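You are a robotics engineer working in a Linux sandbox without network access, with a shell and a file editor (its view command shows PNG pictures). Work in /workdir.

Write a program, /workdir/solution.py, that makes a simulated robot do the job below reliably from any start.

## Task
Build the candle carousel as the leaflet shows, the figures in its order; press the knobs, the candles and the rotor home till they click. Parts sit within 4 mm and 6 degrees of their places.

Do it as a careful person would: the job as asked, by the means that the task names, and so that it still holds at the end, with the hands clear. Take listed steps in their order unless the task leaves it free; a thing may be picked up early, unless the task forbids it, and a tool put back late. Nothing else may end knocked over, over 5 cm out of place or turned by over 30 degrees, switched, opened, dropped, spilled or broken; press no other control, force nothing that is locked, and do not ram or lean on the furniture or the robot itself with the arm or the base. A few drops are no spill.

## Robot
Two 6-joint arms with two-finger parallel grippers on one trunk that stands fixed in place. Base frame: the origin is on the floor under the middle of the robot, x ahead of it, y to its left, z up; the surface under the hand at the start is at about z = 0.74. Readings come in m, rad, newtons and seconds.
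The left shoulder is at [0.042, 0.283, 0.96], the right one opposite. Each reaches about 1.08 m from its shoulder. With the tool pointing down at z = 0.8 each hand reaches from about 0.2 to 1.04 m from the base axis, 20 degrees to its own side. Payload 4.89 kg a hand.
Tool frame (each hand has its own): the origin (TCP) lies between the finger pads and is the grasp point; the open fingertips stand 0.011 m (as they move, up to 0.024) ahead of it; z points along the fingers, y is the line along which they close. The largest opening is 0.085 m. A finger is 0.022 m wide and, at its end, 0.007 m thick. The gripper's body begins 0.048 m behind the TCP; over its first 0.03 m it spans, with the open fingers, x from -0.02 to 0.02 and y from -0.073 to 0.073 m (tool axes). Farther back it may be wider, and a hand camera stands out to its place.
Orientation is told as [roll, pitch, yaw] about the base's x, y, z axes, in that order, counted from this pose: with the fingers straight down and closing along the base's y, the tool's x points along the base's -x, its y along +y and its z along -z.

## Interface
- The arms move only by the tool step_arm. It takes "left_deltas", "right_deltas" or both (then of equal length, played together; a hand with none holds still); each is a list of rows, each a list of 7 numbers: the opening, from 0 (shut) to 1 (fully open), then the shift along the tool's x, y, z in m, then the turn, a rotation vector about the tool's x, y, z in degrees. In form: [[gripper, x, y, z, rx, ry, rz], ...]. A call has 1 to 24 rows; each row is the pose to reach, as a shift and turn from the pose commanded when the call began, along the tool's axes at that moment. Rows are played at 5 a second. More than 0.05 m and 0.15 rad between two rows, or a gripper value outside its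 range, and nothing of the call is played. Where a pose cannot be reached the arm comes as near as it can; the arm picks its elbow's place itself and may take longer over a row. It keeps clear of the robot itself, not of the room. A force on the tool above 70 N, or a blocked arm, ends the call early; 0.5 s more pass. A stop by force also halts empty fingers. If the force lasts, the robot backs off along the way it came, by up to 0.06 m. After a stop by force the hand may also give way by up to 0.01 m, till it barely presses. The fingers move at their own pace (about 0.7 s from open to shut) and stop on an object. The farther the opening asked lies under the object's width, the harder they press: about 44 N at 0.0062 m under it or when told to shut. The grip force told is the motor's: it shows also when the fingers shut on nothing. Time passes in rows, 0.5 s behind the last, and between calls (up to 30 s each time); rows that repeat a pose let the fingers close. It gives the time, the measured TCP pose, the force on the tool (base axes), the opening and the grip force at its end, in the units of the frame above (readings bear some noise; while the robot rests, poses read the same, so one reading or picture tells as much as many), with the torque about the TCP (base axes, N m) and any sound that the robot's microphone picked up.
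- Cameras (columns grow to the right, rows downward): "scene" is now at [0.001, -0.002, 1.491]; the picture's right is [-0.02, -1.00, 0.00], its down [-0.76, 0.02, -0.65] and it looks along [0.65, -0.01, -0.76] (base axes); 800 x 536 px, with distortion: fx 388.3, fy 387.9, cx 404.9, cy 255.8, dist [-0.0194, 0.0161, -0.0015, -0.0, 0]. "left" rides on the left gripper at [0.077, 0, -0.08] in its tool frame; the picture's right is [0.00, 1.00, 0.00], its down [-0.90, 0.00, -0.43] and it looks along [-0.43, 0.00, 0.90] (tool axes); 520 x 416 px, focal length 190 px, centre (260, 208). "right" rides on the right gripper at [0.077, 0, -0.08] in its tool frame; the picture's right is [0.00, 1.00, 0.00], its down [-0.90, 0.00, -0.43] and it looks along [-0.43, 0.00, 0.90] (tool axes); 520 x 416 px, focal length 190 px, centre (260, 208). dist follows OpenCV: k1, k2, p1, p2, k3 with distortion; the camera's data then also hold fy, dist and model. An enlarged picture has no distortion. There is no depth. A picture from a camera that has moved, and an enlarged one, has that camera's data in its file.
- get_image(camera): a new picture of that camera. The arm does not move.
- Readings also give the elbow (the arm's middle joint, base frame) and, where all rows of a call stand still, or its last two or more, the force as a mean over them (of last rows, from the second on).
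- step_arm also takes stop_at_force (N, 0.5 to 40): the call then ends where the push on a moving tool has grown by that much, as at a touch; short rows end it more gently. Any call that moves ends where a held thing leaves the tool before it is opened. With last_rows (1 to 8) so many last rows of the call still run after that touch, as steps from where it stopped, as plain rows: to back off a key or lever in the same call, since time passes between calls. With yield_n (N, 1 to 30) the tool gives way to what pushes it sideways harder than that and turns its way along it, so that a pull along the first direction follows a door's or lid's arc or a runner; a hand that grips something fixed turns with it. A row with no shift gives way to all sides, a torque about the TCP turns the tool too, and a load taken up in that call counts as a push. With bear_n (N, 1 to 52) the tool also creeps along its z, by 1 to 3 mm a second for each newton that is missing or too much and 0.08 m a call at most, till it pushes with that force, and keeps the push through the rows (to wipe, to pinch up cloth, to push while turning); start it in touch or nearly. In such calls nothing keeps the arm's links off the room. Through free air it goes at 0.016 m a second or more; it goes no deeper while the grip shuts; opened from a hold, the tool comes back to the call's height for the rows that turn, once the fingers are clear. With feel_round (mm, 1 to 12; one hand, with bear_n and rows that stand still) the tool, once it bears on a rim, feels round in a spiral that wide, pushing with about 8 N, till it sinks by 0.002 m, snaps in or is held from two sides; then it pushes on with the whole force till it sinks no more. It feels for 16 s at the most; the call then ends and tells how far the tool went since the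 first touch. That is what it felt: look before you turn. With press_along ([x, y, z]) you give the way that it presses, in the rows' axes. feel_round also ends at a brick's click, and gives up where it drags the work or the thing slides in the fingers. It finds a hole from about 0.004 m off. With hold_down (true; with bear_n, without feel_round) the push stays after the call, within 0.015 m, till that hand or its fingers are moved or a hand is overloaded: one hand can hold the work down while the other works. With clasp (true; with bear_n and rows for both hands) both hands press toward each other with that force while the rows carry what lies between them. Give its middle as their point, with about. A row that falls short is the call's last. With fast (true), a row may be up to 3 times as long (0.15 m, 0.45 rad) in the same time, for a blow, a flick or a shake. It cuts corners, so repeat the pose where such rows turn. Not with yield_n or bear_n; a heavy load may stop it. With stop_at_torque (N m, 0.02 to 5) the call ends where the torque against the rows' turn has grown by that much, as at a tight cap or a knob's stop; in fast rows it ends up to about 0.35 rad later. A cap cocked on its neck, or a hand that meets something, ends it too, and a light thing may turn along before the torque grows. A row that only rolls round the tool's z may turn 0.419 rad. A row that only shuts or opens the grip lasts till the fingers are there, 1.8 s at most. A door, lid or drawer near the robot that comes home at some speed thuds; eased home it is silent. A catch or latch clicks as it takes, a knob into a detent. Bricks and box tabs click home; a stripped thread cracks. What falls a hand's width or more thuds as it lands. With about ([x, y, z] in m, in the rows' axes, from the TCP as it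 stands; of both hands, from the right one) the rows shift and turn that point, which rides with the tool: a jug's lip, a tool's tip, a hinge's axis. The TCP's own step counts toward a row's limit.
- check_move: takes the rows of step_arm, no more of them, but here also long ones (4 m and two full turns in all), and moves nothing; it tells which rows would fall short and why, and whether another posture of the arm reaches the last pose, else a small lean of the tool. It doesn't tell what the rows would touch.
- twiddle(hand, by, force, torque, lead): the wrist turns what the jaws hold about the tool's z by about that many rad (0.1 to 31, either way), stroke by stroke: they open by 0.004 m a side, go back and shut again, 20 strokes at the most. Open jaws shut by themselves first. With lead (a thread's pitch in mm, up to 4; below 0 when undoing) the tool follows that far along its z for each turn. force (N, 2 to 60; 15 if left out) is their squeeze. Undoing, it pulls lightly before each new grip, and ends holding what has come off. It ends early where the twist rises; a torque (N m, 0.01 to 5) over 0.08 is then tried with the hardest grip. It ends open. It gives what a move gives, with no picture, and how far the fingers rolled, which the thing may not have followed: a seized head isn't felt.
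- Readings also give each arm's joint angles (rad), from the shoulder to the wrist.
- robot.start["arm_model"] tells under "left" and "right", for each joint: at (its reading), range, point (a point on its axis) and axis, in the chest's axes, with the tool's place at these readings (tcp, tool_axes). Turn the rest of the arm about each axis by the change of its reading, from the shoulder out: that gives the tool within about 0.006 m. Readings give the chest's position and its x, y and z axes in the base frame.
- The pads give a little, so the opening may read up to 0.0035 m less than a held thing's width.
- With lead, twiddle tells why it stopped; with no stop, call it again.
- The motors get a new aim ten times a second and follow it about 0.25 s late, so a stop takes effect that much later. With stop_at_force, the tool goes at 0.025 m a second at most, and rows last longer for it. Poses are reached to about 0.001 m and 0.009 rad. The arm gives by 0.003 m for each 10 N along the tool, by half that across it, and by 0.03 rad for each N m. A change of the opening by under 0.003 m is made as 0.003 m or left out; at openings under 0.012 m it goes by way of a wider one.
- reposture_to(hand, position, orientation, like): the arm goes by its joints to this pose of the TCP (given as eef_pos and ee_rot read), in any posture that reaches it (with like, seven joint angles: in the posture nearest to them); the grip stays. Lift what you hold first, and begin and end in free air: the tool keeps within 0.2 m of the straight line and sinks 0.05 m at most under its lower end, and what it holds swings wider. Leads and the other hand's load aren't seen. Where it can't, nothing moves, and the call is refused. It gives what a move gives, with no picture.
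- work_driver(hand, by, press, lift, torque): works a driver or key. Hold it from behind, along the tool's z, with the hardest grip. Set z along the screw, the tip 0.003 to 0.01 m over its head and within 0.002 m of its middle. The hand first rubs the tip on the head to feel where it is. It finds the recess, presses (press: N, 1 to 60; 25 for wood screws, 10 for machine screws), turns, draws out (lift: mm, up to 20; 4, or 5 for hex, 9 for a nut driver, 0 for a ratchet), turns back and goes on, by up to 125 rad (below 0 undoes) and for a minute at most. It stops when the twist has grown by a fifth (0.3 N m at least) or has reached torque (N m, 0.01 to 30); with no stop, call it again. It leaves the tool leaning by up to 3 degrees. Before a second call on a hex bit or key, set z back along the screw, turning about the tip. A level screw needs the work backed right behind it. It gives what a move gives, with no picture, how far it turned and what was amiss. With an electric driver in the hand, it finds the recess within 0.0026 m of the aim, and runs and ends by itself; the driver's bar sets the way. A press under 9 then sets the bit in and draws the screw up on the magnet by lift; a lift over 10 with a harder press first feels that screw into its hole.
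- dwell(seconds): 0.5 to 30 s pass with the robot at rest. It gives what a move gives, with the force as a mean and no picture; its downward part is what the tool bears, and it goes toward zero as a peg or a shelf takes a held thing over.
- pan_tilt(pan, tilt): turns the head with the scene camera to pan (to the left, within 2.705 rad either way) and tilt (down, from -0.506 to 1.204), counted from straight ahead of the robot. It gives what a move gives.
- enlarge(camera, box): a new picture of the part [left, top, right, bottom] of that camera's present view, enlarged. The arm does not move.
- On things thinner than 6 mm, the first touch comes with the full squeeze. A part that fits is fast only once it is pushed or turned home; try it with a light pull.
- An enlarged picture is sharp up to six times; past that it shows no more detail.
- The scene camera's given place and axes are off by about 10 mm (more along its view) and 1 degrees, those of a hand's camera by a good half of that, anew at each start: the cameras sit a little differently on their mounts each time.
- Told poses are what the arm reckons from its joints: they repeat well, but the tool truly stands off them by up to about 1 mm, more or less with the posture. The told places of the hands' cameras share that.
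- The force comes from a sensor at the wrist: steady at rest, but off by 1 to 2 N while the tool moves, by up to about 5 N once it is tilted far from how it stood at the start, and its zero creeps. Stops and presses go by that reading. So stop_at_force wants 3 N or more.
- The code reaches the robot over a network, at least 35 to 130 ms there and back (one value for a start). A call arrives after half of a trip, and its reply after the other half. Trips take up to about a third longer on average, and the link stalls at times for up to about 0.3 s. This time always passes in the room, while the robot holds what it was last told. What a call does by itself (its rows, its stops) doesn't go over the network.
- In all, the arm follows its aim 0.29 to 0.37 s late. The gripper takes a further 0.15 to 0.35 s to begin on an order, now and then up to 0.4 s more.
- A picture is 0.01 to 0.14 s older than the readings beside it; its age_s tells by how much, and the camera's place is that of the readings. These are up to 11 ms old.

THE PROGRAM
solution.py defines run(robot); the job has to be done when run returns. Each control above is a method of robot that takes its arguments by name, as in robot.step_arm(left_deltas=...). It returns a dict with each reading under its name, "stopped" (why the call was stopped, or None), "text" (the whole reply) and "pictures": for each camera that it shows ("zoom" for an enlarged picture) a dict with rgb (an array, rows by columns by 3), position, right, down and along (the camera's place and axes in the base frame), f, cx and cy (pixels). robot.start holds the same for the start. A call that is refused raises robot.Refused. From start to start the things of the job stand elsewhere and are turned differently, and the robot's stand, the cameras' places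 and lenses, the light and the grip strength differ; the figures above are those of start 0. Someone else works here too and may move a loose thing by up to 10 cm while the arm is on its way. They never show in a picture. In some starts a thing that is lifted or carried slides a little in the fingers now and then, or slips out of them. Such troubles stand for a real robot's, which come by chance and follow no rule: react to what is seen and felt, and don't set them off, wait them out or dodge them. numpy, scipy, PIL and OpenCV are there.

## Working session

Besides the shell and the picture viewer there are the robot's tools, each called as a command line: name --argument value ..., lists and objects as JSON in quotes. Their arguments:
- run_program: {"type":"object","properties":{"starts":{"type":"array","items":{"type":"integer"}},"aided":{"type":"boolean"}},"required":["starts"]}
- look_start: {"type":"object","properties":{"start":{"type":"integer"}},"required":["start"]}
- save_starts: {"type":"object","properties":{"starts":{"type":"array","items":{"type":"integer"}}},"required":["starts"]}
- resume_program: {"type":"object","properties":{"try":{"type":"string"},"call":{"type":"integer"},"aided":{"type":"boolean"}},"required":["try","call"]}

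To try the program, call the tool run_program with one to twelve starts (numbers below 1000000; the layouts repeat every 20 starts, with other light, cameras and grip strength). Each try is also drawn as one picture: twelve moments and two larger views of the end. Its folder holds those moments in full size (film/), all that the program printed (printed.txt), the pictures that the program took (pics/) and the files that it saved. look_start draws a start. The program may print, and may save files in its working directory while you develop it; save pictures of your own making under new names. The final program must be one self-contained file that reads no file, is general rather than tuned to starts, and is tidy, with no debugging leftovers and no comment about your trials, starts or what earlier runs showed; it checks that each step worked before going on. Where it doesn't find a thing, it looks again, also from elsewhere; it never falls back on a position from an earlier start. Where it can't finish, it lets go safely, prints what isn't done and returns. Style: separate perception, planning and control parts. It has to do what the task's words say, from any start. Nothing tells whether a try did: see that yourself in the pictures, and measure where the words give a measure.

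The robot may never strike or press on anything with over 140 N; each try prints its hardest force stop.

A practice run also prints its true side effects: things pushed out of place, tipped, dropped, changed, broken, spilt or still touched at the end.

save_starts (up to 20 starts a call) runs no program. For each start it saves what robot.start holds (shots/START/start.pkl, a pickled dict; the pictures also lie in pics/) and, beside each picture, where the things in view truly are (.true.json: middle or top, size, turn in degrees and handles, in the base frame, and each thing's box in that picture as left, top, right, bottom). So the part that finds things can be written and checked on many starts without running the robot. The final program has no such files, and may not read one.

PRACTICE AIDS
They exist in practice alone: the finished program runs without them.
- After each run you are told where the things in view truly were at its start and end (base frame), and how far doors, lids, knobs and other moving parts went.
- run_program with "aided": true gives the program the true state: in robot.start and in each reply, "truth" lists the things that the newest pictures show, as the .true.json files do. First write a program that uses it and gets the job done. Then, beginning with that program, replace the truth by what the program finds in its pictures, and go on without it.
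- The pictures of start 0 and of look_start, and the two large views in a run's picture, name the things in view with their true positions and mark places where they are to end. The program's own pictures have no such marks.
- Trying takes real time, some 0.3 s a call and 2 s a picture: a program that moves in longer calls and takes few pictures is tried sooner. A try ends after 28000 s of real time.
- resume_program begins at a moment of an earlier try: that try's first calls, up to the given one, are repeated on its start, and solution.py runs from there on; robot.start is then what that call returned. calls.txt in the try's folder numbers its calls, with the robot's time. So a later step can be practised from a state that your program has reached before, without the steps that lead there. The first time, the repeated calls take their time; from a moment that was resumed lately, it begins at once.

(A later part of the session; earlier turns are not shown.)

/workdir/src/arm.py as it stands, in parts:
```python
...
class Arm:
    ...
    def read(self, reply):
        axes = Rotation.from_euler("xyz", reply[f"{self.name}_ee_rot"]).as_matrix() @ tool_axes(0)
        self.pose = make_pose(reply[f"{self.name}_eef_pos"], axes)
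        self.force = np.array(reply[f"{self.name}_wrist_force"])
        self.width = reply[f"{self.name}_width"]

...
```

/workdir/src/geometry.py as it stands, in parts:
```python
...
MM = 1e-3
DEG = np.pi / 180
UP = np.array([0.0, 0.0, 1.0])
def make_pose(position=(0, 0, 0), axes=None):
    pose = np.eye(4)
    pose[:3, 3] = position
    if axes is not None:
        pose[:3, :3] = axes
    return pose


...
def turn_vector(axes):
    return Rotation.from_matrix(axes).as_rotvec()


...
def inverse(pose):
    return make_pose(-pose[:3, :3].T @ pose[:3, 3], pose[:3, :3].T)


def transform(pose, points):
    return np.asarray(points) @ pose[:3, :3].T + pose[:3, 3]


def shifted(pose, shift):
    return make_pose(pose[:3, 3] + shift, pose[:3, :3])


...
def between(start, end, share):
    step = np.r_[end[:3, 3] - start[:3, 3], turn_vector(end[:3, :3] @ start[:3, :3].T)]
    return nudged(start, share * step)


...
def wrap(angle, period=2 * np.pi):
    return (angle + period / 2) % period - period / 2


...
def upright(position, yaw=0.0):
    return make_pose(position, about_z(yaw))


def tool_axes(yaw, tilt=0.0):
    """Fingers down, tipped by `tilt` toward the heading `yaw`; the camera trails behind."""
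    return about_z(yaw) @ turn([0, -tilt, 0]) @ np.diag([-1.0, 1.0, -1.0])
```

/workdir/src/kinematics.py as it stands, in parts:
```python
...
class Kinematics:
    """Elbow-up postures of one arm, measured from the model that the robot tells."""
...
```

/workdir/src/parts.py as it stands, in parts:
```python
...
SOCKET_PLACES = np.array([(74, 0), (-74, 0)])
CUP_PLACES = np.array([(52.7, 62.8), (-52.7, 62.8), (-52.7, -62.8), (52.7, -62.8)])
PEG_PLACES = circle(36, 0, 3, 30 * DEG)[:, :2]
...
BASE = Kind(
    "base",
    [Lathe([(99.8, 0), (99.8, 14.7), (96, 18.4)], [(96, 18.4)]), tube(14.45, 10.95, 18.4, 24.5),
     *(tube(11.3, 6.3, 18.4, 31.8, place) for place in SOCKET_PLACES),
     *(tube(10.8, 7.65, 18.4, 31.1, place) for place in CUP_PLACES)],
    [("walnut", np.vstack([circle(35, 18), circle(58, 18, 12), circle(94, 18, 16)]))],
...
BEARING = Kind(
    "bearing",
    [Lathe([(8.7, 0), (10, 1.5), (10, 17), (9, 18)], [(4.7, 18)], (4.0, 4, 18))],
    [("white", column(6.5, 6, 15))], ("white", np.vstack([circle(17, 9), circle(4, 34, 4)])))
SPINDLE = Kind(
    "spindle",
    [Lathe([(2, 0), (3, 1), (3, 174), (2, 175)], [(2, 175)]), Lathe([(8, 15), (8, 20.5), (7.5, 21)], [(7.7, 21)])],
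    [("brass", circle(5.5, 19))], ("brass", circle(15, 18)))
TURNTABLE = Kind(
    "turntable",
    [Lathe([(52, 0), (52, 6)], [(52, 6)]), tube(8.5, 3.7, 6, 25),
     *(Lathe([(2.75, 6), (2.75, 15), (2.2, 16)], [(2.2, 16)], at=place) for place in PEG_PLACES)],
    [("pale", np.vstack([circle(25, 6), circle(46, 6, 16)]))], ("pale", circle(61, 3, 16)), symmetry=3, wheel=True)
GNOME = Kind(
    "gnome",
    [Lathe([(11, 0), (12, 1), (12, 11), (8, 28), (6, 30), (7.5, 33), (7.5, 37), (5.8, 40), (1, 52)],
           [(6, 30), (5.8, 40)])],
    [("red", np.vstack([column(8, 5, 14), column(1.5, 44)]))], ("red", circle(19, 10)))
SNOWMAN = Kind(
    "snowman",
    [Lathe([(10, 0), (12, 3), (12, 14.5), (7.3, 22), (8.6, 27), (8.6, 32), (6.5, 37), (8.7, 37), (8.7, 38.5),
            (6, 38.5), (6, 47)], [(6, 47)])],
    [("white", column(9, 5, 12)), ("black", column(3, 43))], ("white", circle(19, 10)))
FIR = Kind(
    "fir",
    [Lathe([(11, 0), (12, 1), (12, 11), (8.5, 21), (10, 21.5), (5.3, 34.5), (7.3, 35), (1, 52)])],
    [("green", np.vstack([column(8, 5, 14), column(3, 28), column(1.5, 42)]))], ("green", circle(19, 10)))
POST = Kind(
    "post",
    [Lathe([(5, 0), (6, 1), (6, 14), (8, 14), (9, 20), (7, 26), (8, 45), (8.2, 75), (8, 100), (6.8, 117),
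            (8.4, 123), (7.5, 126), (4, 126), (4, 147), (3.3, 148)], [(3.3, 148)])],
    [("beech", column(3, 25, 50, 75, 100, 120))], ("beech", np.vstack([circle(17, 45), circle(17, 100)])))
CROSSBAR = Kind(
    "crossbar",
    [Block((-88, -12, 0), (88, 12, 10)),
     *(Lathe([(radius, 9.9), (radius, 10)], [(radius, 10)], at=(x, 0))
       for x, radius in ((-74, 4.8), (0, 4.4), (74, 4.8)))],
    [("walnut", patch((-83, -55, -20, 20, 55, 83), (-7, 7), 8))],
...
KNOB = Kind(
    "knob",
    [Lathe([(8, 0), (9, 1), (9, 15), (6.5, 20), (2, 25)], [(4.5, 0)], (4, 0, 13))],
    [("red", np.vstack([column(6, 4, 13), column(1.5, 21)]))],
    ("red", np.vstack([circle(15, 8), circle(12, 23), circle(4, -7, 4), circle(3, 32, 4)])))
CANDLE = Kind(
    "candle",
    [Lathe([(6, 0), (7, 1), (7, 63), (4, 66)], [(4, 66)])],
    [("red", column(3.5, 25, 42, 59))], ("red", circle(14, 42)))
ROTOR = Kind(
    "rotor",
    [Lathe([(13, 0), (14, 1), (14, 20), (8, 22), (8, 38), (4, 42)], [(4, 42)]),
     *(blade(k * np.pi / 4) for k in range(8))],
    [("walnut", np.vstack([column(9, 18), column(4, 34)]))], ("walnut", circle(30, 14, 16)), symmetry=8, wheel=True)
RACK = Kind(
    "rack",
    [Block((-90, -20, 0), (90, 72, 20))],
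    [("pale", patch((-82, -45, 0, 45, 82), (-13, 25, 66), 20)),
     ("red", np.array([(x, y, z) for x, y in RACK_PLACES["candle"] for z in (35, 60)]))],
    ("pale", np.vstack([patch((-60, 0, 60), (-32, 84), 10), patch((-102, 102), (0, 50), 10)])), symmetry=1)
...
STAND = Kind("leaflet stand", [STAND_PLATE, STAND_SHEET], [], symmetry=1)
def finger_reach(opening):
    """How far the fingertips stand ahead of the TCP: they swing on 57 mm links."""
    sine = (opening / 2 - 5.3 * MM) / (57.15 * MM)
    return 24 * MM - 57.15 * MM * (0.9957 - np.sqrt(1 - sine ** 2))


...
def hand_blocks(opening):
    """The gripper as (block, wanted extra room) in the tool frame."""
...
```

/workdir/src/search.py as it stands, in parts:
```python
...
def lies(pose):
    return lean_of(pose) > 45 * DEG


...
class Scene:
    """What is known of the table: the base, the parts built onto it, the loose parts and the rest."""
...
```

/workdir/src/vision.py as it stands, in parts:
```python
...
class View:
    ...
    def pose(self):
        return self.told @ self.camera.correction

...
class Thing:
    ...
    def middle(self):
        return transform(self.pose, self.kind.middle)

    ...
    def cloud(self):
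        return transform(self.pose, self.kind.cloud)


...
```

View /workdir/tmp/a.png

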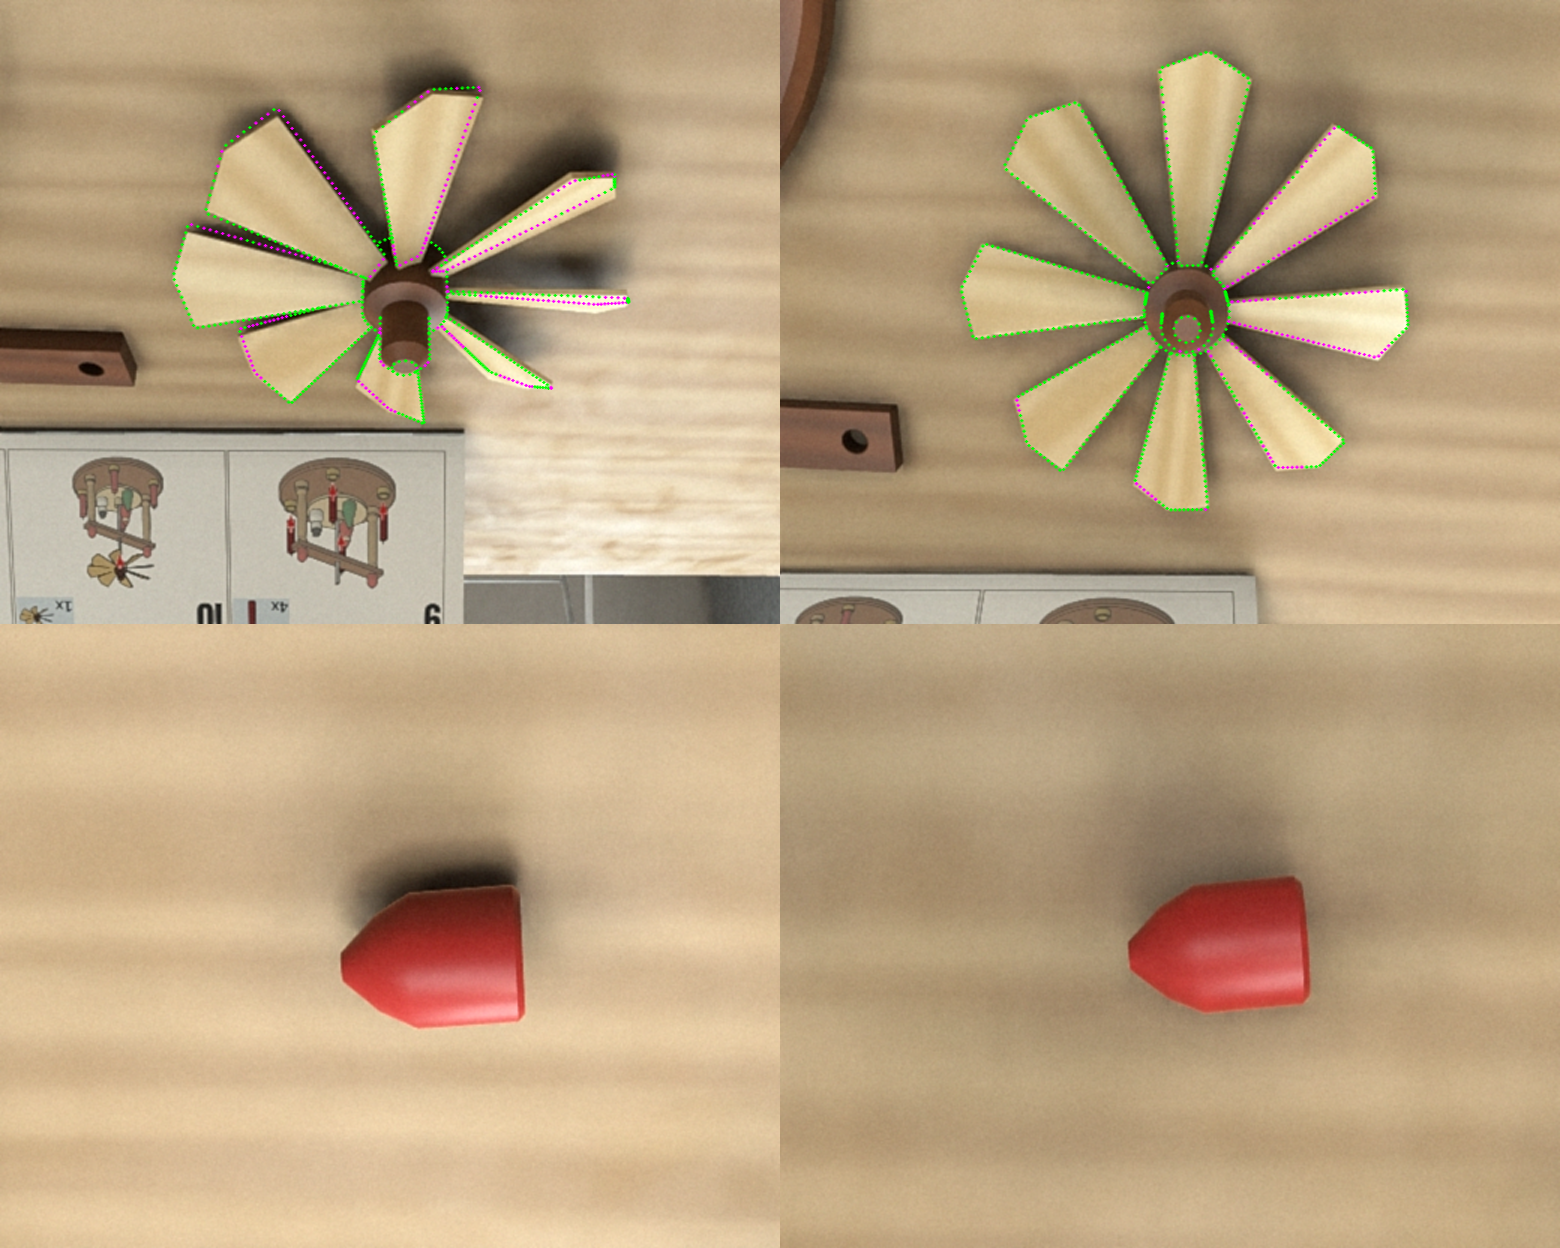

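```bash
cd /workdir && cat > src/planner.py <<'E'
from kinematics import *
# ======================================================================================
# Planning, part 2: free room and routes.
# ======================================================================================

LINK_RADIUS = 0.05
WRIST_RADIUS, WRIST_START, WRIST_END = 0.039, -0.096, -0.2
TOUCHING = 0.5 * MM
TRAVEL_ROOM = 12 * MM


def rows_along(corners, stride, swing=0.13):
    """Poses from the first corner through the others, at most `stride` m and `swing` rad apart."""
    poses = []
    for start, end in zip(corners, corners[1:]):
        step = inverse(start) @ end
        count = int(max(np.linalg.norm(step[:3, 3]) / stride, np.linalg.norm(turn_vector(step[:3, :3])) / swing)) + 1
        poses += [between(start, end, (k + 1) / count) for k in range(count)]
    return poses


def at_height(pose, height):
    return shifted(pose, UP * (height - pose[2, 3]))


def glides(start, end):
    """Straight ways between two tool poses, with the hand turning the short and the long way round."""
    first, last = (Rotation.from_matrix(pose[:3, :3] @ tool_axes(0)).as_euler("ZXY") for pose in (start, end))
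    short = wrap(last - first)
    for change in (short, short - (np.copysign(2 * np.pi, short[0]), 0, 0)):
        count = int(max(np.linalg.norm((end - start)[:3, 3]) / 0.035, np.linalg.norm(change) / 0.125)) + 1
        yield [make_pose((start + share * (end - start))[:3, 3],
                         Rotation.from_euler("ZXY", first + share * change).as_matrix() @ tool_axes(0))
               for share in np.linspace(0, 1, count + 1)]


class Room:
    """The free room for one arm with a given opening and load (a thing in the tool's frame)."""

    def __init__(self, obstacles, floor, kinematics, opening, load=None):
        self.obstacles, self.floor, self.kinematics = obstacles, floor, kinematics
        blocks, extras = zip(*hand_blocks(round(opening, 3)))
        self.middles, self.halves = np.array([(block.middle, block.half) for block in blocks]).transpose(1, 0, 2)
        self.vertices = np.array([block.vertices for block in blocks])
        self.extras = np.array([*extras, 4 * MM, 12 * MM])
        self.load = None if load is None else load.cloud[::len(load.cloud) // 200 + 1]

    def gaps(self, tool, links):
        """How far each piece of the hand, the wrist and the arm stays from everything else."""
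        near = self.obstacles.query_ball_point(transform(tool, (0, 0, -0.085)), 0.15)
        points = np.vstack([self.obstacles.data[near], UP * 9])
        local = transform(inverse(tool), points)
        soles = transform(tool, self.vertices)[..., 2].min(axis=1)
        excess = np.maximum(np.abs(local[:, None] - self.middles) - self.halves, 0)
        distances = np.sqrt(np.einsum("ijk,ijk->ij", excess, excess))
        finger = self.extras[:-2] == 0
        distances[finger & (points[:, 2:] < soles - TOUCHING)] = 1
        hand = np.minimum(distances.min(axis=0), np.where(finger & (soles > self.floor + TOUCHING), 1, soles - self.floor))
        wrist = np.hypot(np.maximum(np.hypot(*local[:, :2].T) - WRIST_RADIUS, 0),
                         local[:, 2] - np.clip(local[:, 2], WRIST_END, WRIST_START)).min()
        arm = min(self.obstacles.query(links, distance_upper_bound=0.1)[0].min(), links[:, 2].min() - self.floor)
        return np.r_[hand, wrist, arm - LINK_RADIUS]

    def crowding(self, tool):
        """A cost that grows as the arm comes close to things; infinite if it touches or cannot reach."""
        posture = self.kinematics.posture(tool)
        if posture is None:
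            return np.inf
        gaps = self.gaps(tool, posture[1])
        return np.exp((self.extras - gaps) / (3 * MM)).sum() if gaps.min() > TOUCHING else np.inf

    def is_roomy(self, tool):
        """Whether the arm and its load stay well clear of everything."""
        posture = self.kinematics.posture(tool)
        if posture is None:
            return False
        if self.load is not None:
            load = transform(tool, self.load)
            gap = min(self.obstacles.query(load, distance_upper_bound=0.05)[0].min(), load[:, 2].min() - self.floor)
            if gap < 1.5 * TRAVEL_ROOM:
                return False
        return np.all(self.gaps(tool, posture[1]) > TRAVEL_ROOM + self.extras)

    def shaft_crowding(self, tool, top):
        """The worst crowding on the way straight up from a pose."""
        return max(self.crowding(at_height(tool, height)) for height in np.arange(top, tool[2, 3] - 1e-9, -0.012))

    def lookouts(self, tool, rise):
        """The lowest roomy pose at least `rise` over this one, and two beside it for a look from both sides."""
        for height in tool[2, 3] + rise + np.arange(0, 0.3, 0.015):
            top = at_height(tool, height)
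            if self.is_roomy(top):
                for sides in ((-1, 1), (-2, 0), (2, 0)):
                    poses = [shifted(top, side * 0.035 * tool[:3, 1]) for side in sides]
                    if all(self.is_roomy(between(top, pose, share)) for pose in poses for share in (0.5, 1)):
                        return top, poses
        return None

    def route(self, start, goal):
        """Poses that lead up from the start, across and down to the goal, as low as there is room; or None."""
        for height in max(start[2, 3], goal[2, 3]) + np.arange(0, 0.42, 0.035):
            ends = [at_height(pose, height) for pose in (start, goal)]
            if not all(map(self.is_roomy, ends)):
                continue
            for glide in glides(*ends):
                if self.is_smooth(glide) and all(map(self.is_roomy, glide)):
                    if self.shaft_crowding(start, height) + self.shaft_crowding(goal, height) < np.inf:
                        return [*glide, goal]
        return None

    def is_smooth(self, poses):
        postures = [self.kinematics.posture(pose) for pose in poses]
        return None not in postures and np.abs(np.diff([joints for joints, _ in postures], axis=0)).max() < 0.6


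def obstacles_of(scene, *besides):
    return cKDTree(np.vstack([scene.clutter, *(thing.cloud for thing in scene.things if thing not in besides)]))


# ======================================================================================
# Planning, part 3: how to hold a part so that it can be both taken and put in.
# ======================================================================================

SPIN_STEP = 15 * DEG
SPINS = np.arange(24) * SPIN_STEP
GRASP_PLAY = 10 * MM
RELEASE_PLAY = 7 * MM
LOOK_RISE = 0.06


@dataclass
class Grip:
    """Where a part is held: its width there and the height of the pads' lowest corner on it (mm).

    tilts: the angles (degrees) that the fingers may make with its axis when it stands.
    """
    width: float
    sole: float
    tilts: tuple

    def tool_pose(self, tilt, lying):
        """The tool's pose in the part's frame."""
        axes = tool_axes(0, tilt)
        if lying:
            inset = 22 * np.cos(tilt) - (self.width / 2 - 1.5)
        else:
            inset = np.interp(abs(tilt) / DEG, (0, 15, 40), (11, 6, 4))
        side = np.copysign(1, tilt)
        corner = np.array([-side * inset, 0, self.sole]) * MM
        return make_pose(corner - axes @ (side * 11 * MM, 0, finger_reach(self.width * MM)), axes)


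FIGURE_GRIP = Grip(24, 2, (-30, -15, 0, 15, 25, 35))
GRIPS = {
    BEARING: Grip(20, 8, (0, 15, 30, -15)),
    SPINDLE: Grip(6, 130, (0, 15, 30, -15)),
    TURNTABLE: Grip(17, 7.5, (35, 42, 50)),
    GNOME: FIGURE_GRIP, SNOWMAN: FIGURE_GRIP, FIR: FIGURE_GRIP,
    POST: Grip(16.5, 88, (0, 15, 30, -15)),
    CROSSBAR: Grip(24, 2, (0, 15, -15)),
    KNOB: Grip(18, 2, (0, 15, 30, -15)),
    CANDLE: Grip(14, 34, (0, 15, 30, -15)),
    ROTOR: Grip(16, 24, (0, 15, -15)),
}
LYING_TILTS = (90, 80, 70, 60, 45, -45, -60, -70, -80, -90)


@dataclass
class Transfer:
    """A way to take a part to its seat: the arm, the tool's pose in the part's frame, the seat as turned."""
    arm: object
    hold: np.ndarray
    seat: np.ndarray
    cost: float


def spin_choices(kind, lying):
    """The turns about its axis at which a part can be gripped."""
    return SPINS[::12] if lying or kind is CROSSBAR else SPINS


def seat_choices(kind):
    """The turns about its axis at which a part sits rightly."""
    period = {TURNTABLE: 60 * DEG, CROSSBAR: 180 * DEG, ROTOR: 45 * DEG}.get(kind, SPIN_STEP)
    return SPINS[::round(period / SPIN_STEP)]


def awkwardness(tilt, lying):
    """Prefers a deep grip, an upright hand, and the camera on the side that sees the work."""
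    return 0.4 * (tilt < 0) + (0.02 * (90 - abs(tilt)) if lying else 0.006 * abs(tilt))


def transfers(arms, scene, part, seat, rise):
    """Ways to take a part to its seat, best first. `rise`: how high over the seat it must come in."""
    grip, lying = GRIPS[part.kind], lies(part.pose)
    obstacles = obstacles_of(scene, part)
    options = []
    for arm in arms:
        taking, leaving = (Room(obstacles, scene.floor, arm.kinematics, grip.width * MM + play)
                           for play in (GRASP_PLAY, RELEASE_PLAY))
        for tilt in LYING_TILTS if lying else grip.tilts:
            holds = [upright((0, 0, 0), spin) @ grip.tool_pose(tilt * DEG, lying) for spin in SPINS]
            leave_cost = functools.cache(lambda k: leaving.crowding(seat @ holds[k % len(SPINS)]))
            for spin in spin_choices(part.kind, lying):
                index = round(spin / SPIN_STEP)
                pick = part.pose @ holds[index]
                cost = taking.crowding(pick) + awkwardness(tilt, lying) + arm.effort(pick)
                for yaw in seat_choices(part.kind) if cost < np.inf else ():
                    turned = seat @ upright((0, 0, 0), yaw)
                    swing = np.linalg.norm(turn_vector((inverse(pick) @ turned @ holds[index])[:3, :3]))
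                    total = cost + leave_cost(index + round(yaw / SPIN_STEP)) + 0.12 * swing
                    if total < np.inf:
                        options.append(Transfer(arm, holds[index], turned, total))
    yield from with_clear_ways(sorted(options, key=lambda option: option.cost), obstacles, scene.floor, part, rise)


def with_clear_ways(options, obstacles, floor, part, rise):
    """Adds the crowding on the way in and out to each option's cost, and gives those that have a route."""
    width, shafts, checked = GRIPS[part.kind].width * MM, {}, []

    def shaft(arm, tool, play, least_rise, load=None):
        key = (arm, tool.round(5).tobytes())
        if key not in shafts:
            room = Room(obstacles, floor, arm.kinematics, width + play, load)
            lookouts = room.lookouts(tool, least_rise)
            shafts[key] = (None, np.inf) if lookouts is None else (
                lookouts[0], room.shaft_crowding(tool, lookouts[0][2, 3]) - room.crowding(tool)
                + 2 * (lookouts[0][2, 3] - tool[2, 3]))
        return shafts[key]

    for option, following in itertools.zip_longest(options, options[1:]):
        load, pick = Thing(part.kind, inverse(option.hold)), part.pose @ option.hold
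        _, taking = shaft(option.arm, pick, GRASP_PLAY, LOOK_RISE)
        top, leaving = shaft(option.arm, option.seat @ option.hold, RELEASE_PLAY, rise, load)
        if taking + leaving < np.inf:
            checked.append((option.cost + taking + leaving, option, pick, top, load))
        checked.sort(key=lambda entry: entry[0])
        while checked and (following is None or checked[0][0] < following.cost + 0.6):
            cost, best, pick, top, load = checked.pop(0)
            if Room(obstacles, floor, best.arm.kinematics, width, load).route(pick, top):
                yield Transfer(best.arm, best.hold, best.seat, cost)
E
cat > tmp/p1.py <<'E'
exec(open('tmp/off.py').read())
from planner import *
import multiprocessing as mp
R=pickle.load(open('tmp/scenes.pkl','rb'))
KK={x.name:x for x in(BEARING,SPINDLE,TURNTABLE,GNOME,SNOWMAN,FIR,POST,CROSSBAR,KNOB,CANDLE,ROTOR)}
class A:
    def __init__(s,n,st): s.name=n; s.kinematics=Kinematics(st['arm_model'][n],np.array(st['chest position'])); s.active=False; s.aim=make_pose([.38,s.kinematics.side*.62,1.2],tool_axes(0))
    def effort(s,p): return 0.0 if s.active else 0.3
def scene(k):
    r=R[k]; S=Scene.__new__(Scene); S.base=Thing(BASE,r['base']); S.floor=r['base'][2,3]; S.built=[]; S.loose=[Thing(KK[n],p) for n,p in r['loose']]
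    S.stands=[Thing(STAND,p) for p in r['stands']]; S.rack=Thing(RACK,r['rack']); C=r['clutter']
    for t in S.loose:
        if t.kind is ROTOR: C=C[np.linalg.norm((C-t.middle)[:,:2],axis=1)>t.kind.radius+.008]
    S.clutter=C; return S
STEPS=[(BEARING,(0,0,18.4),6),(SPINDLE,(0,0,22.4),14),(TURNTABLE,(0,0,43.4),154),(GNOME,(*PEG_PLACES[1],49.4),10),(SNOWMAN,(*PEG_PLACES[0],49.4),10),(FIR,(*PEG_PLACES[2],49.4),10),
 *[(POST,(*p,18.4),13) for p in SOCKET_PLACES],(CROSSBAR,(0,0,144.4),53),*[(KNOB,(*p,154.4),12) for p in SOCKET_PLACES],*[(CANDLE,(*p,18.4),13) for p in CUP_PLACES],(ROTOR,(0,0,180),18)]
def eul(T):
    a=Rotation.from_matrix(T[:3,:3]@tool_axes(0)).as_euler('ZXY')/DEG; return '%4.0f/%3.0f'%(a[0],-a[2])
def one(k):
    st=pickle.load(open(f'shots/{k}/start.pkl','rb')); arms=[A('left',st),A('right',st)]; S=scene(k); out=[]; T0=time.time()
    for kind,at,depth in STEPS:
        t0=time.time(); seat=S.base.pose@upright(np.array(at)*MM)
        part=[t for t in S.loose if t.kind is kind][0]
        tr=next(transfers(arms,S,part,seat,depth*MM+.04),None)
        if tr is None: out.append('%-9s NONE %.1fs'%(kind.name,time.time()-t0)); S.loose.remove(part); S.built.append(Thing(kind,seat)); continue
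        room=Room(obstacles_of(S,part),S.floor,tr.arm.kinematics,GRIPS[kind].width*MM+GRASP_PLAY); top,_=room.lookouts(part.pose@tr.hold,LOOK_RISE)
        ok=room.route(tr.arm.aim,top)
        out.append('%-9s %-5s pick %s place %s cost %.2f %s %.1fs'%(kind.name,tr.arm.name,eul(part.pose@tr.hold),eul(tr.seat@tr.hold),tr.cost,'' if ok else 'NOROUTE',time.time()-t0))
        for a in arms:
            a.active=a is tr.arm; a.aim=shifted(tr.seat@tr.hold,UP*(depth*MM+.04)) if a.active else make_pose([.38,a.kinematics.side*.62,1.2],tool_axes(0))
        S.loose.remove(part); S.built.append(Thing(kind,tr.seat))
    if V: print(k,'\n'.join(out),flush=True)
    else: print(k,'%.0fs'%(time.time()-T0),'; '.join(o for o in out if 'NO' in o or float(o.split('cost')[1].split()[0])>2.5),flush=True)
ks=[int(a) for a in sys.argv[1:]]; V=len(ks)>0
with mp.Pool(2) as p: p.map(one,ks or range(20),1)
E
timeout 550 python tmp/p1.py 0 8
```

```text
8 bearing   right pick   90/ -0 place   90/ -0 cost 0.51 NOROUTE 0.8s
spindle   right pick  -88/ -0 place  -90/  0 cost 0.23  0.5s
turntable right pick  104/ 42 place   75/ 42 cost 0.98  0.3s
gnome     right pick  -45/ 35 place   60/ 35 cost 0.76  1.0s
snowman   right pick  -15/ 25 place  -45/ 25 cost 0.61  0.9s
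fir       right pick  150/ 35 place  165/ 35 cost 0.55  1.2s
post      right pick  137/ -0 place  135/ -0 cost 0.23  0.6s
post      right pick  -43/ -0 place  -45/  0 cost 0.23  0.6s
crossbar  right pick  101/ -0 place   90/ -0 cost 0.42  0.1s
knob      left  pick -131/-10 place -135/ 80 cost 1.04 NOROUTE 0.1s
knob      right pick  176/-10 place  120/ 80 cost 1.07  0.2s
candle    right pick  -13/ 15 place  -15/ 15 cost 0.36 NOROUTE 1.0s
candle    right pick  -13/ 15 place  -15/ 15 cost 0.37  1.2s
candle    right pick -178/ 15 place  180/ 15 cost 0.42  1.2s
candle    right pick -178/ 15 place  180/ 15 cost 0.34  1.3s
rotor     right pick  134/ -0 place  135/ -0 cost 0.24  0.2s
0 bearing   left  pick -105/ -0 place -105/  0 cost 0.51  0.9s
spindle   left  pick  -84/ 30 place  -90/ 30 cost 0.42  0.9s
turntable left  pick  -73/ 42 place  -75/ 42 cost 0.92  0.4s
gnome     left  pick  -15/ 35 place  -15/ 35 cost 0.52  1.1s
snowman   left  pick -135/ 25 place -135/ 25 cost 0.51  1.3s
fir       left  pick   75/ 35 place   75/ 35 cost 0.65  1.2s
post      left  pick  -54/ 30 place  -90/ 30 cost 0.51  0.3s
post      left  pick    6/ 15 place    0/ 15 cost 0.33  1.8s
crossbar  left  pick  -93/ 15 place -180/ 15 cost 0.82  0.1s
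knob      left  pick  168/-20 place -135/ 70 cost 0.97  0.3s
knob      left  pick  -88/-10 place  -45/ 80 cost 0.76  0.3s
candle    left  pick  -84/ 30 place  -90/ 30 cost 0.57  1.0s
candle    left  pick  -84/ 15 place  -90/ 15 cost 0.34  0.9s
candle    left  pick   51/ 15 place   60/ 15 cost 0.37 NOROUTE 1.0s
candle    left  pick   96/ 15 place  105/ 15 cost 0.34  1.0s
rotor     left  pick  -65/ -0 place  -60/  0 cost 0.25  0.2s
```

```bash
cd /workdir && cat > tmp/p2.py <<'E'
src=open('tmp/p1.py').read().split("ks=[int")[0].replace("        out.append('%-9s %-5s pick","        if not ok: why(room,tr.arm.aim,top)\n        out.append('%-9s %-5s pick")
exec(src); V=False
def why(room,a,b):
    print('start',a[:3,3],eul(a),'goal',b[:3,3],eul(b))
    for h in max(a[2,3],b[2,3])+np.array([0,.14]):
        for g in glides(at_height(a,h),at_height(b,h)):
            P=[room.kinematics.posture(p) for p in g]
            print('  %.2f'%h,''.join('x' if q is None else ('.' if room.is_roomy(p) else 'o') for p,q in zip(g,P)),room.is_smooth(g),'%.2f %.2f'%(room.shaft_crowding(a,h),room.shaft_crowding(b,h)))
one(8); one(0)
E
timeout 550 python tmp/p2.py
```

```text
start [ 0.38 -0.62  1.2 ]   -0/ -0 goal [0.68 0.1  0.83]   90/ -0
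  1.20 ......................xx False 0.00 inf
  1.20 .......................xx...........xxx False 0.00 inf
  1.34 .................xxxxxxx False 0.00 inf
  1.34 .......................xx...xxxxxxxxxxx False 0.00 inf
start [0.38 0.62 1.2 ]   -0/ -0 goal [ 0.79 -0.02  0.83] -131/-10
  1.20 ...................xxxx False 0.00 inf
  1.20 .......................xx.....xxx False 0.00 inf
  1.34 ...............xxxxxxxx False 0.00 inf
  1.34 .......................xxxxxxxxxx False 0.00 inf
start [ 0.59 -0.16  0.96]  120/ 80 goal [0.51 0.24 0.87]  -13/ 15
  0.96 .xxxxxx............... False 0.00 0.00
  0.96 ......xxxxxxxxxxx.................. False 0.00 0.00
  1.10 .xxxxxx............... False 0.00 0.00
  1.10 ......xxxxxxxxxxxxxxxxxx........... False 0.00 0.00
8 11s bearing   right pick   90/ -0 place   90/ -0 cost 0.51 NOROUTE 0.8s; knob      left  pick -131/-10 place -135/ 80 cost 1.04 NOROUTE 0.2s; candle    right pick  -13/ 15 place  -15/ 15 cost 0.36 NOROUTE 0.9s
start [0.54 0.11 0.87]  -90/ 15 goal [ 0.7  -0.2   0.87]   51/ 15
  0.87 ..oooooooo........... True 0.00 0.00
  0.87 ..oooooooooooooxxxx............. False 0.00 0.00
  1.01 ...................xx False 0.00 inf
  1.01 ...............xxxx.....xxxxxxxx False 0.00 inf
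0 12s candle    left  pick   51/ 15 place   60/ 15 cost 0.37 NOROUTE 1.1s
```

```bash
cd /workdir && python - <<'E'
s=open('src/planner.py').read()
old=s[s.index('    def route(self, start, goal):'):s.index('def obstacles_of')]
new='''    def tops(self, tool):
        """The roomy poses that are reached by going straight up from this one."""
        shaft = [shifted(tool, UP * rise) for rise in np.arange(0, 0.4, 0.012)]
        shaft[2:] = itertools.takewhile(lambda pose: self.crowding(pose) < np.inf, shaft[2:])
        return list(filter(self.is_roomy, shaft[::3]))

    def glide(self, starts, ends):
        """The lowest straight and roomy way from one of the starts to one of the ends, or None."""
        for start, end in sorted(itertools.product(starts, ends), key=lambda pair: pair[0][2, 3] + pair[1][2, 3]):
            for poses in glides(start, end):
                postures = [self.kinematics.posture(pose) for pose in poses]
                if None in postures or np.abs(np.diff([joints for joints, _ in postures], axis=0)).max() > 0.6:
                    continue
                if all(map(self.is_roomy, poses)):
                    return poses
        return None

    def route(self, start, goal):
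        """Poses that lead up from the start, across and down to the goal, if need be by a detour; or None."""
        exits, entries = self.tops(start), self.tops(goal)
        direct = self.glide(exits, entries)
        if direct:
            return [*direct, goal]
        for x, y, z in DETOURS:
            via = [make_pose((x, self.kinematics.side * y, z), tool_axes(0))]
            there, onward = self.glide(exits, via), self.glide(via, entries)
            if there and onward:
                return [*there, *onward, goal]
        return None


'''
s=s.replace(old,new)
s=s.replace("TRAVEL_ROOM = 12 * MM\n","TRAVEL_ROOM = 12 * MM\nDETOURS = ((0.6, 0.1, 1.08), (0.5, 0.25, 1.15), (0.6, 0.1, 1.22), (0.7, 0.3, 1.15))\n")
open('src/planner.py','w').write(s)
E
timeout 570 python tmp/p1.py
```

```text
1 12s knob      NONE 0.0s
0 13s 
2 9s snowman   NONE 0.2s
3 11s knob      NONE 0.0s; knob      NONE 0.0s
4 9s gnome     NONE 0.1s
5 11s knob      NONE 0.0s
6 10s 
7 12s knob      right pick  -81/-10 place  -76/ 80 cost 0.91 NOROUTE 1.1s
8 13s candle    right pick  -13/ 15 place  -15/ 15 cost 0.36 NOROUTE 1.9s
9 11s fir       NONE 0.1s
10 11s knob      right pick  147/ -0 place  -46/-90 cost 5.69  0.3s
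11 10s 
12 10s knob      NONE 0.0s
13 11s knob      NONE 0.0s
14 9s knob      NONE 0.0s
15 11s 
16 12s crossbar  NONE 0.0s; knob      NONE 0.1s
17 8s gnome     right pick  -75/ 25 place   45/ 25 cost 2.62  0.4s; candle    right pick -116/ 15 place  -30/ 15 cost 0.53 NOROUTE 1.1s
18 12s 
19 10s knob      NONE 0.0s
```

```bash
cd /workdir && cat > tmp/p3.py <<'E'
src=open('tmp/p1.py').read().split("ks=[int")[0].replace("        if tr is None: out","        if tr is None or tr.cost>2.5: why(k,S,arms,part)\n        if tr is None: out")
exec(src); V=False
N='body conn cam brkt pad fing link knuck pad fing link knuck wrist arm'.split()
def why(k,S,arms,part):
    g=GRIPS[part.kind]; ly=lies(part.pose); print('==',k,part.kind.name,part.middle,'near:',[(t.kind.name,round(float(np.linalg.norm(t.cloud[:,:2]-part.middle[:2],axis=1).min())*1000)) for t in S.near(part.middle,.08,part) if np.linalg.norm(t.cloud[:,:2]-part.middle[:2],axis=1).min()<.08],'clutter %.0f'%(np.linalg.norm(S.clutter[:,:2]-part.middle[:2],axis=1).min()*1000))
    room=Room(obstacles_of(S,part),S.floor,arms[1].kinematics,g.width*MM+GRASP_PLAY); rows=[]
    for t in (LYING_TILTS if ly else g.tilts):
        for sp in spin_choices(part.kind,ly):
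            p=part.pose@upright((0,0,0),sp)@g.tool_pose(t*DEG,ly)
            if p[2,2]>0: continue
            q=arms[1].kinematics.posture(p) or arms[0].kinematics.posture(p)
            if q is None: continue
            G=room.gaps(p,q[1]); rows.append((G.min(),t,round(sp/DEG),eul(p),[(N[i],round(G[i]*1000)) for i in np.argsort(G)[:3] if G[i]<.006]))
    for r in sorted(rows,key=lambda r:-r[0])[:5]: print('   ',r[1:])
for k in (1,2,3,4,5,9,10,12,13,14,16,19): one(k)
E
timeout 570 python tmp/p3.py | cut -c1-220
```

```text
== 1 knob [ 0.87 -0.2   0.75] near: [('leaflet stand', 64)] clutter 224
    (90, 0, '  79/ -0', [])
    (80, 0, '  79/-10', [('conn', 0), ('wrist', 5)])
    (-80, 180, '-101/ 10', [('brkt', 0), ('cam', 0), ('wrist', 5)])
    (-90, 180, '-101/ -0', [('cam', 0), ('brkt', 3)])
    (70, 0, '  79/-20', [('arm', -8), ('conn', 0), ('wrist', 0)])
1 11s knob      NONE 0.0s
== 2 snowman [ 0.93 -0.39  0.76] near: [] clutter 128
    (0, 0, '  -0/ -0', [('arm', 1)])
    (0, 15, '  15/ -0', [('arm', 1)])
    (0, 30, '  30/ -0', [('arm', 1)])
    (0, 45, '  45/ -0', [('arm', 1)])
    (0, 60, '  60/ -0', [('arm', 1)])
2 9s snowman   NONE 0.2s
== 3 knob [ 0.52 -0.02  0.75] near: [] clutter 508
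    (90, 0, '-133/ -0', [('pad', 0), ('pad', 0)])
    (-90, 180, '  47/  0', [('pad', 0), ('pad', 0)])
    (80, 0, '-133/-10', [('pad', 0), ('pad', 0)])
    (-80, 180, '  47/ 10', [('pad', 0), ('pad', 0)])
    (70, 0, '-133/-20', [('pad', 0), ('pad', 0)])
== 3 knob [0.48 0.12 0.75] near: [('base', 80)] clutter 474
    (90, 0, '  79/ -0', [('pad', 0), ('pad', 0)])
    (-90, 180, '-101/ -0', [('pad', 0), ('pad', 0)])
    (80, 0, '  79/-10', [('pad', 0), ('pad', 0)])
    (-80, 180, '-101/ 10', [('pad', 0), ('pad', 0)])
    (70, 0, '  79/-20', [('pad', 0), ('pad', 0)])
3 10s knob      NONE 0.0s; knob      NONE 0.0s
== 4 gnome [ 0.97 -0.35  0.76] near: [('leaflet stand', 58)] clutter 226
    (-15, 210, '-150/-15', [('pad', 0), ('pad', 0), ('arm', 1)])
    (-15, 225, '-135/-15', [('pad', 0), ('pad', 0), ('arm', 3)])
    (-15, 240, '-120/-15', [('pad', 0), ('pad', 0), ('arm', 0)])
    (15, 30, '  30/ 15', [('pad', 0), ('pad', 0), ('arm', 1)])
    (15, 45, '  45/ 15', [('pad', 0), ('pad', 0), ('arm', 3)])
4 9s gnome     NONE 0.1s
== 5 knob [ 0.81 -0.33  0.75] near: [('leaflet stand', 61), ('rack', 46)] clutter 177
    (90, 0, ' 144/ -0', [('knuck', 0)])
    (80, 0, ' 144/-10', [('knuck', 0), ('link', 5)])
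    (-80, 180, ' -36/ 10', [('knuck', 0), ('link', 5)])
    (-90, 180, ' -36/ -0', [('knuck', 0)])
    (45, 0, ' 144/-45', [('arm', -4), ('link', 0)])
5 11s knob      NONE 0.1s
== 9 fir [ 0.86 -0.38  0.76] near: [('rack', 77)] clutter 90
    (0, 0, '  -0/ -0', [('pad', 0), ('pad', 0)])
    (0, 15, '  15/ -0', [('pad', 0), ('pad', 0)])
    (0, 30, '  30/ -0', [('pad', 0), ('pad', 0)])
    (0, 45, '  45/ -0', [('pad', 0), ('pad', 0)])
    (0, 60, '  60/ -0', [('pad', 0), ('pad', 0)])
9 11s fir       NONE 0.2s
== 10 knob [ 0.93 -0.29  0.75] near: [] clutter 189
    (90, 0, ' -33/ -0', [])
    (-90, 180, ' 147/ -0', [])
    (80, 0, ' -33/-10', [('arm', -16)])
    (-80, 180, ' 147/ 10', [('arm', -16)])
10 11s knob      right pick  147/ -0 place  -46/-90 cost 5.69  0.3s
== 12 knob [ 0.62 -0.38  0.75] near: [('leaflet stand', 50)] clutter 293
    (90, 0, ' -59/ -0', [])
    (-90, 180, ' 121/ -0', [])
    (-80, 180, ' 121/ 10', [('arm', -33)])
    (80, 0, ' -59/-10', [('arm', -33)])
    (60, 0, ' -59/-30', [('arm', -44), ('wrist', 0)])
12 10s knob      NONE 0.1s
== 13 knob [ 0.92 -0.2   0.75] near: [('leaflet stand', 68)] clutter 220
    (90, 0, ' 140/ -0', [])
    (-90, 180, ' -40/ -0', [])
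    (80, 0, ' 140/-10', [('knuck', 0)])
    (45, 0, ' 140/-45', [('body', 0), ('knuck', 0), ('link', 0)])
    (-45, 180, ' -40/ 45', [('body', 0), ('cam', 0), ('link', 0)])
13 11s knob      NONE 0.1s
== 14 knob [ 0.86 -0.33  0.75] near: [('leaflet stand', 42)] clutter 241
    (90, 0, ' 164/ -0', [('link', 0), ('knuck', 0), ('body', 0)])
    (80, 0, ' 164/-10', [('link', 0), ('knuck', 0), ('body', 0)])
    (70, 0, ' 164/-20', [('link', 0), ('knuck', 0), ('body', 1)])
    (-70, 180, ' -16/ 20', [('link', 0), ('knuck', 0), ('body', 1)])
    (-80, 180, ' -16/ 10', [('link', 0), ('knuck', 0), ('body', 0)])
14 10s knob      NONE 0.0s
== 16 crossbar [ 0.78 -0.05  0.75] near: [('base', 56), ('post', 73), ('leaflet stand', 33)] clutter 461
    (0, 0, '  92/ -0', [('knuck', 0), ('link', 1), ('knuck', 4)])
    (0, 180, ' -88/ -0', [('knuck', 0), ('link', 1), ('knuck', 4)])
    (15, 0, '  92/ 15', [('link', 0), ('knuck', 0)])
    (15, 180, ' -88/ 15', [('link', 0), ('knuck', 1), ('knuck', 4)])
    (-15, 0, '  92/-15', [('link', 0), ('knuck', 1), ('knuck', 4)])
== 16 knob [ 0.48 -0.08  0.75] near: [('base', 51), ('post', 76), ('crossbar', 66)] clutter 529
    (90, 0, ' -32/ -0', [])
    (-90, 180, ' 148/ -0', [])
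    (80, 0, ' -32/-10', [('knuck', 0)])
    (-80, 180, ' 148/ 10', [('knuck', 0)])
    (45, 0, ' -32/-45', [('knuck', 0)])
16 12s crossbar  NONE 0.0s; knob      NONE 0.1s
== 19 knob [ 0.42 -0.26  0.75] near: [] clutter 477
    (90, 0, '  -8/ -0', [('pad', 0), ('pad', 0)])
    (-90, 180, ' 172/ -0', [('pad', 0), ('pad', 0)])
    (80, 0, '  -8/-10', [('pad', 0), ('pad', 0)])
    (-80, 180, ' 172/ 10', [('pad', 0), ('pad', 0)])
    (70, 0, '  -8/-20', [('pad', 0), ('pad', 0)])
19 11s knob      NONE 0.0s
```

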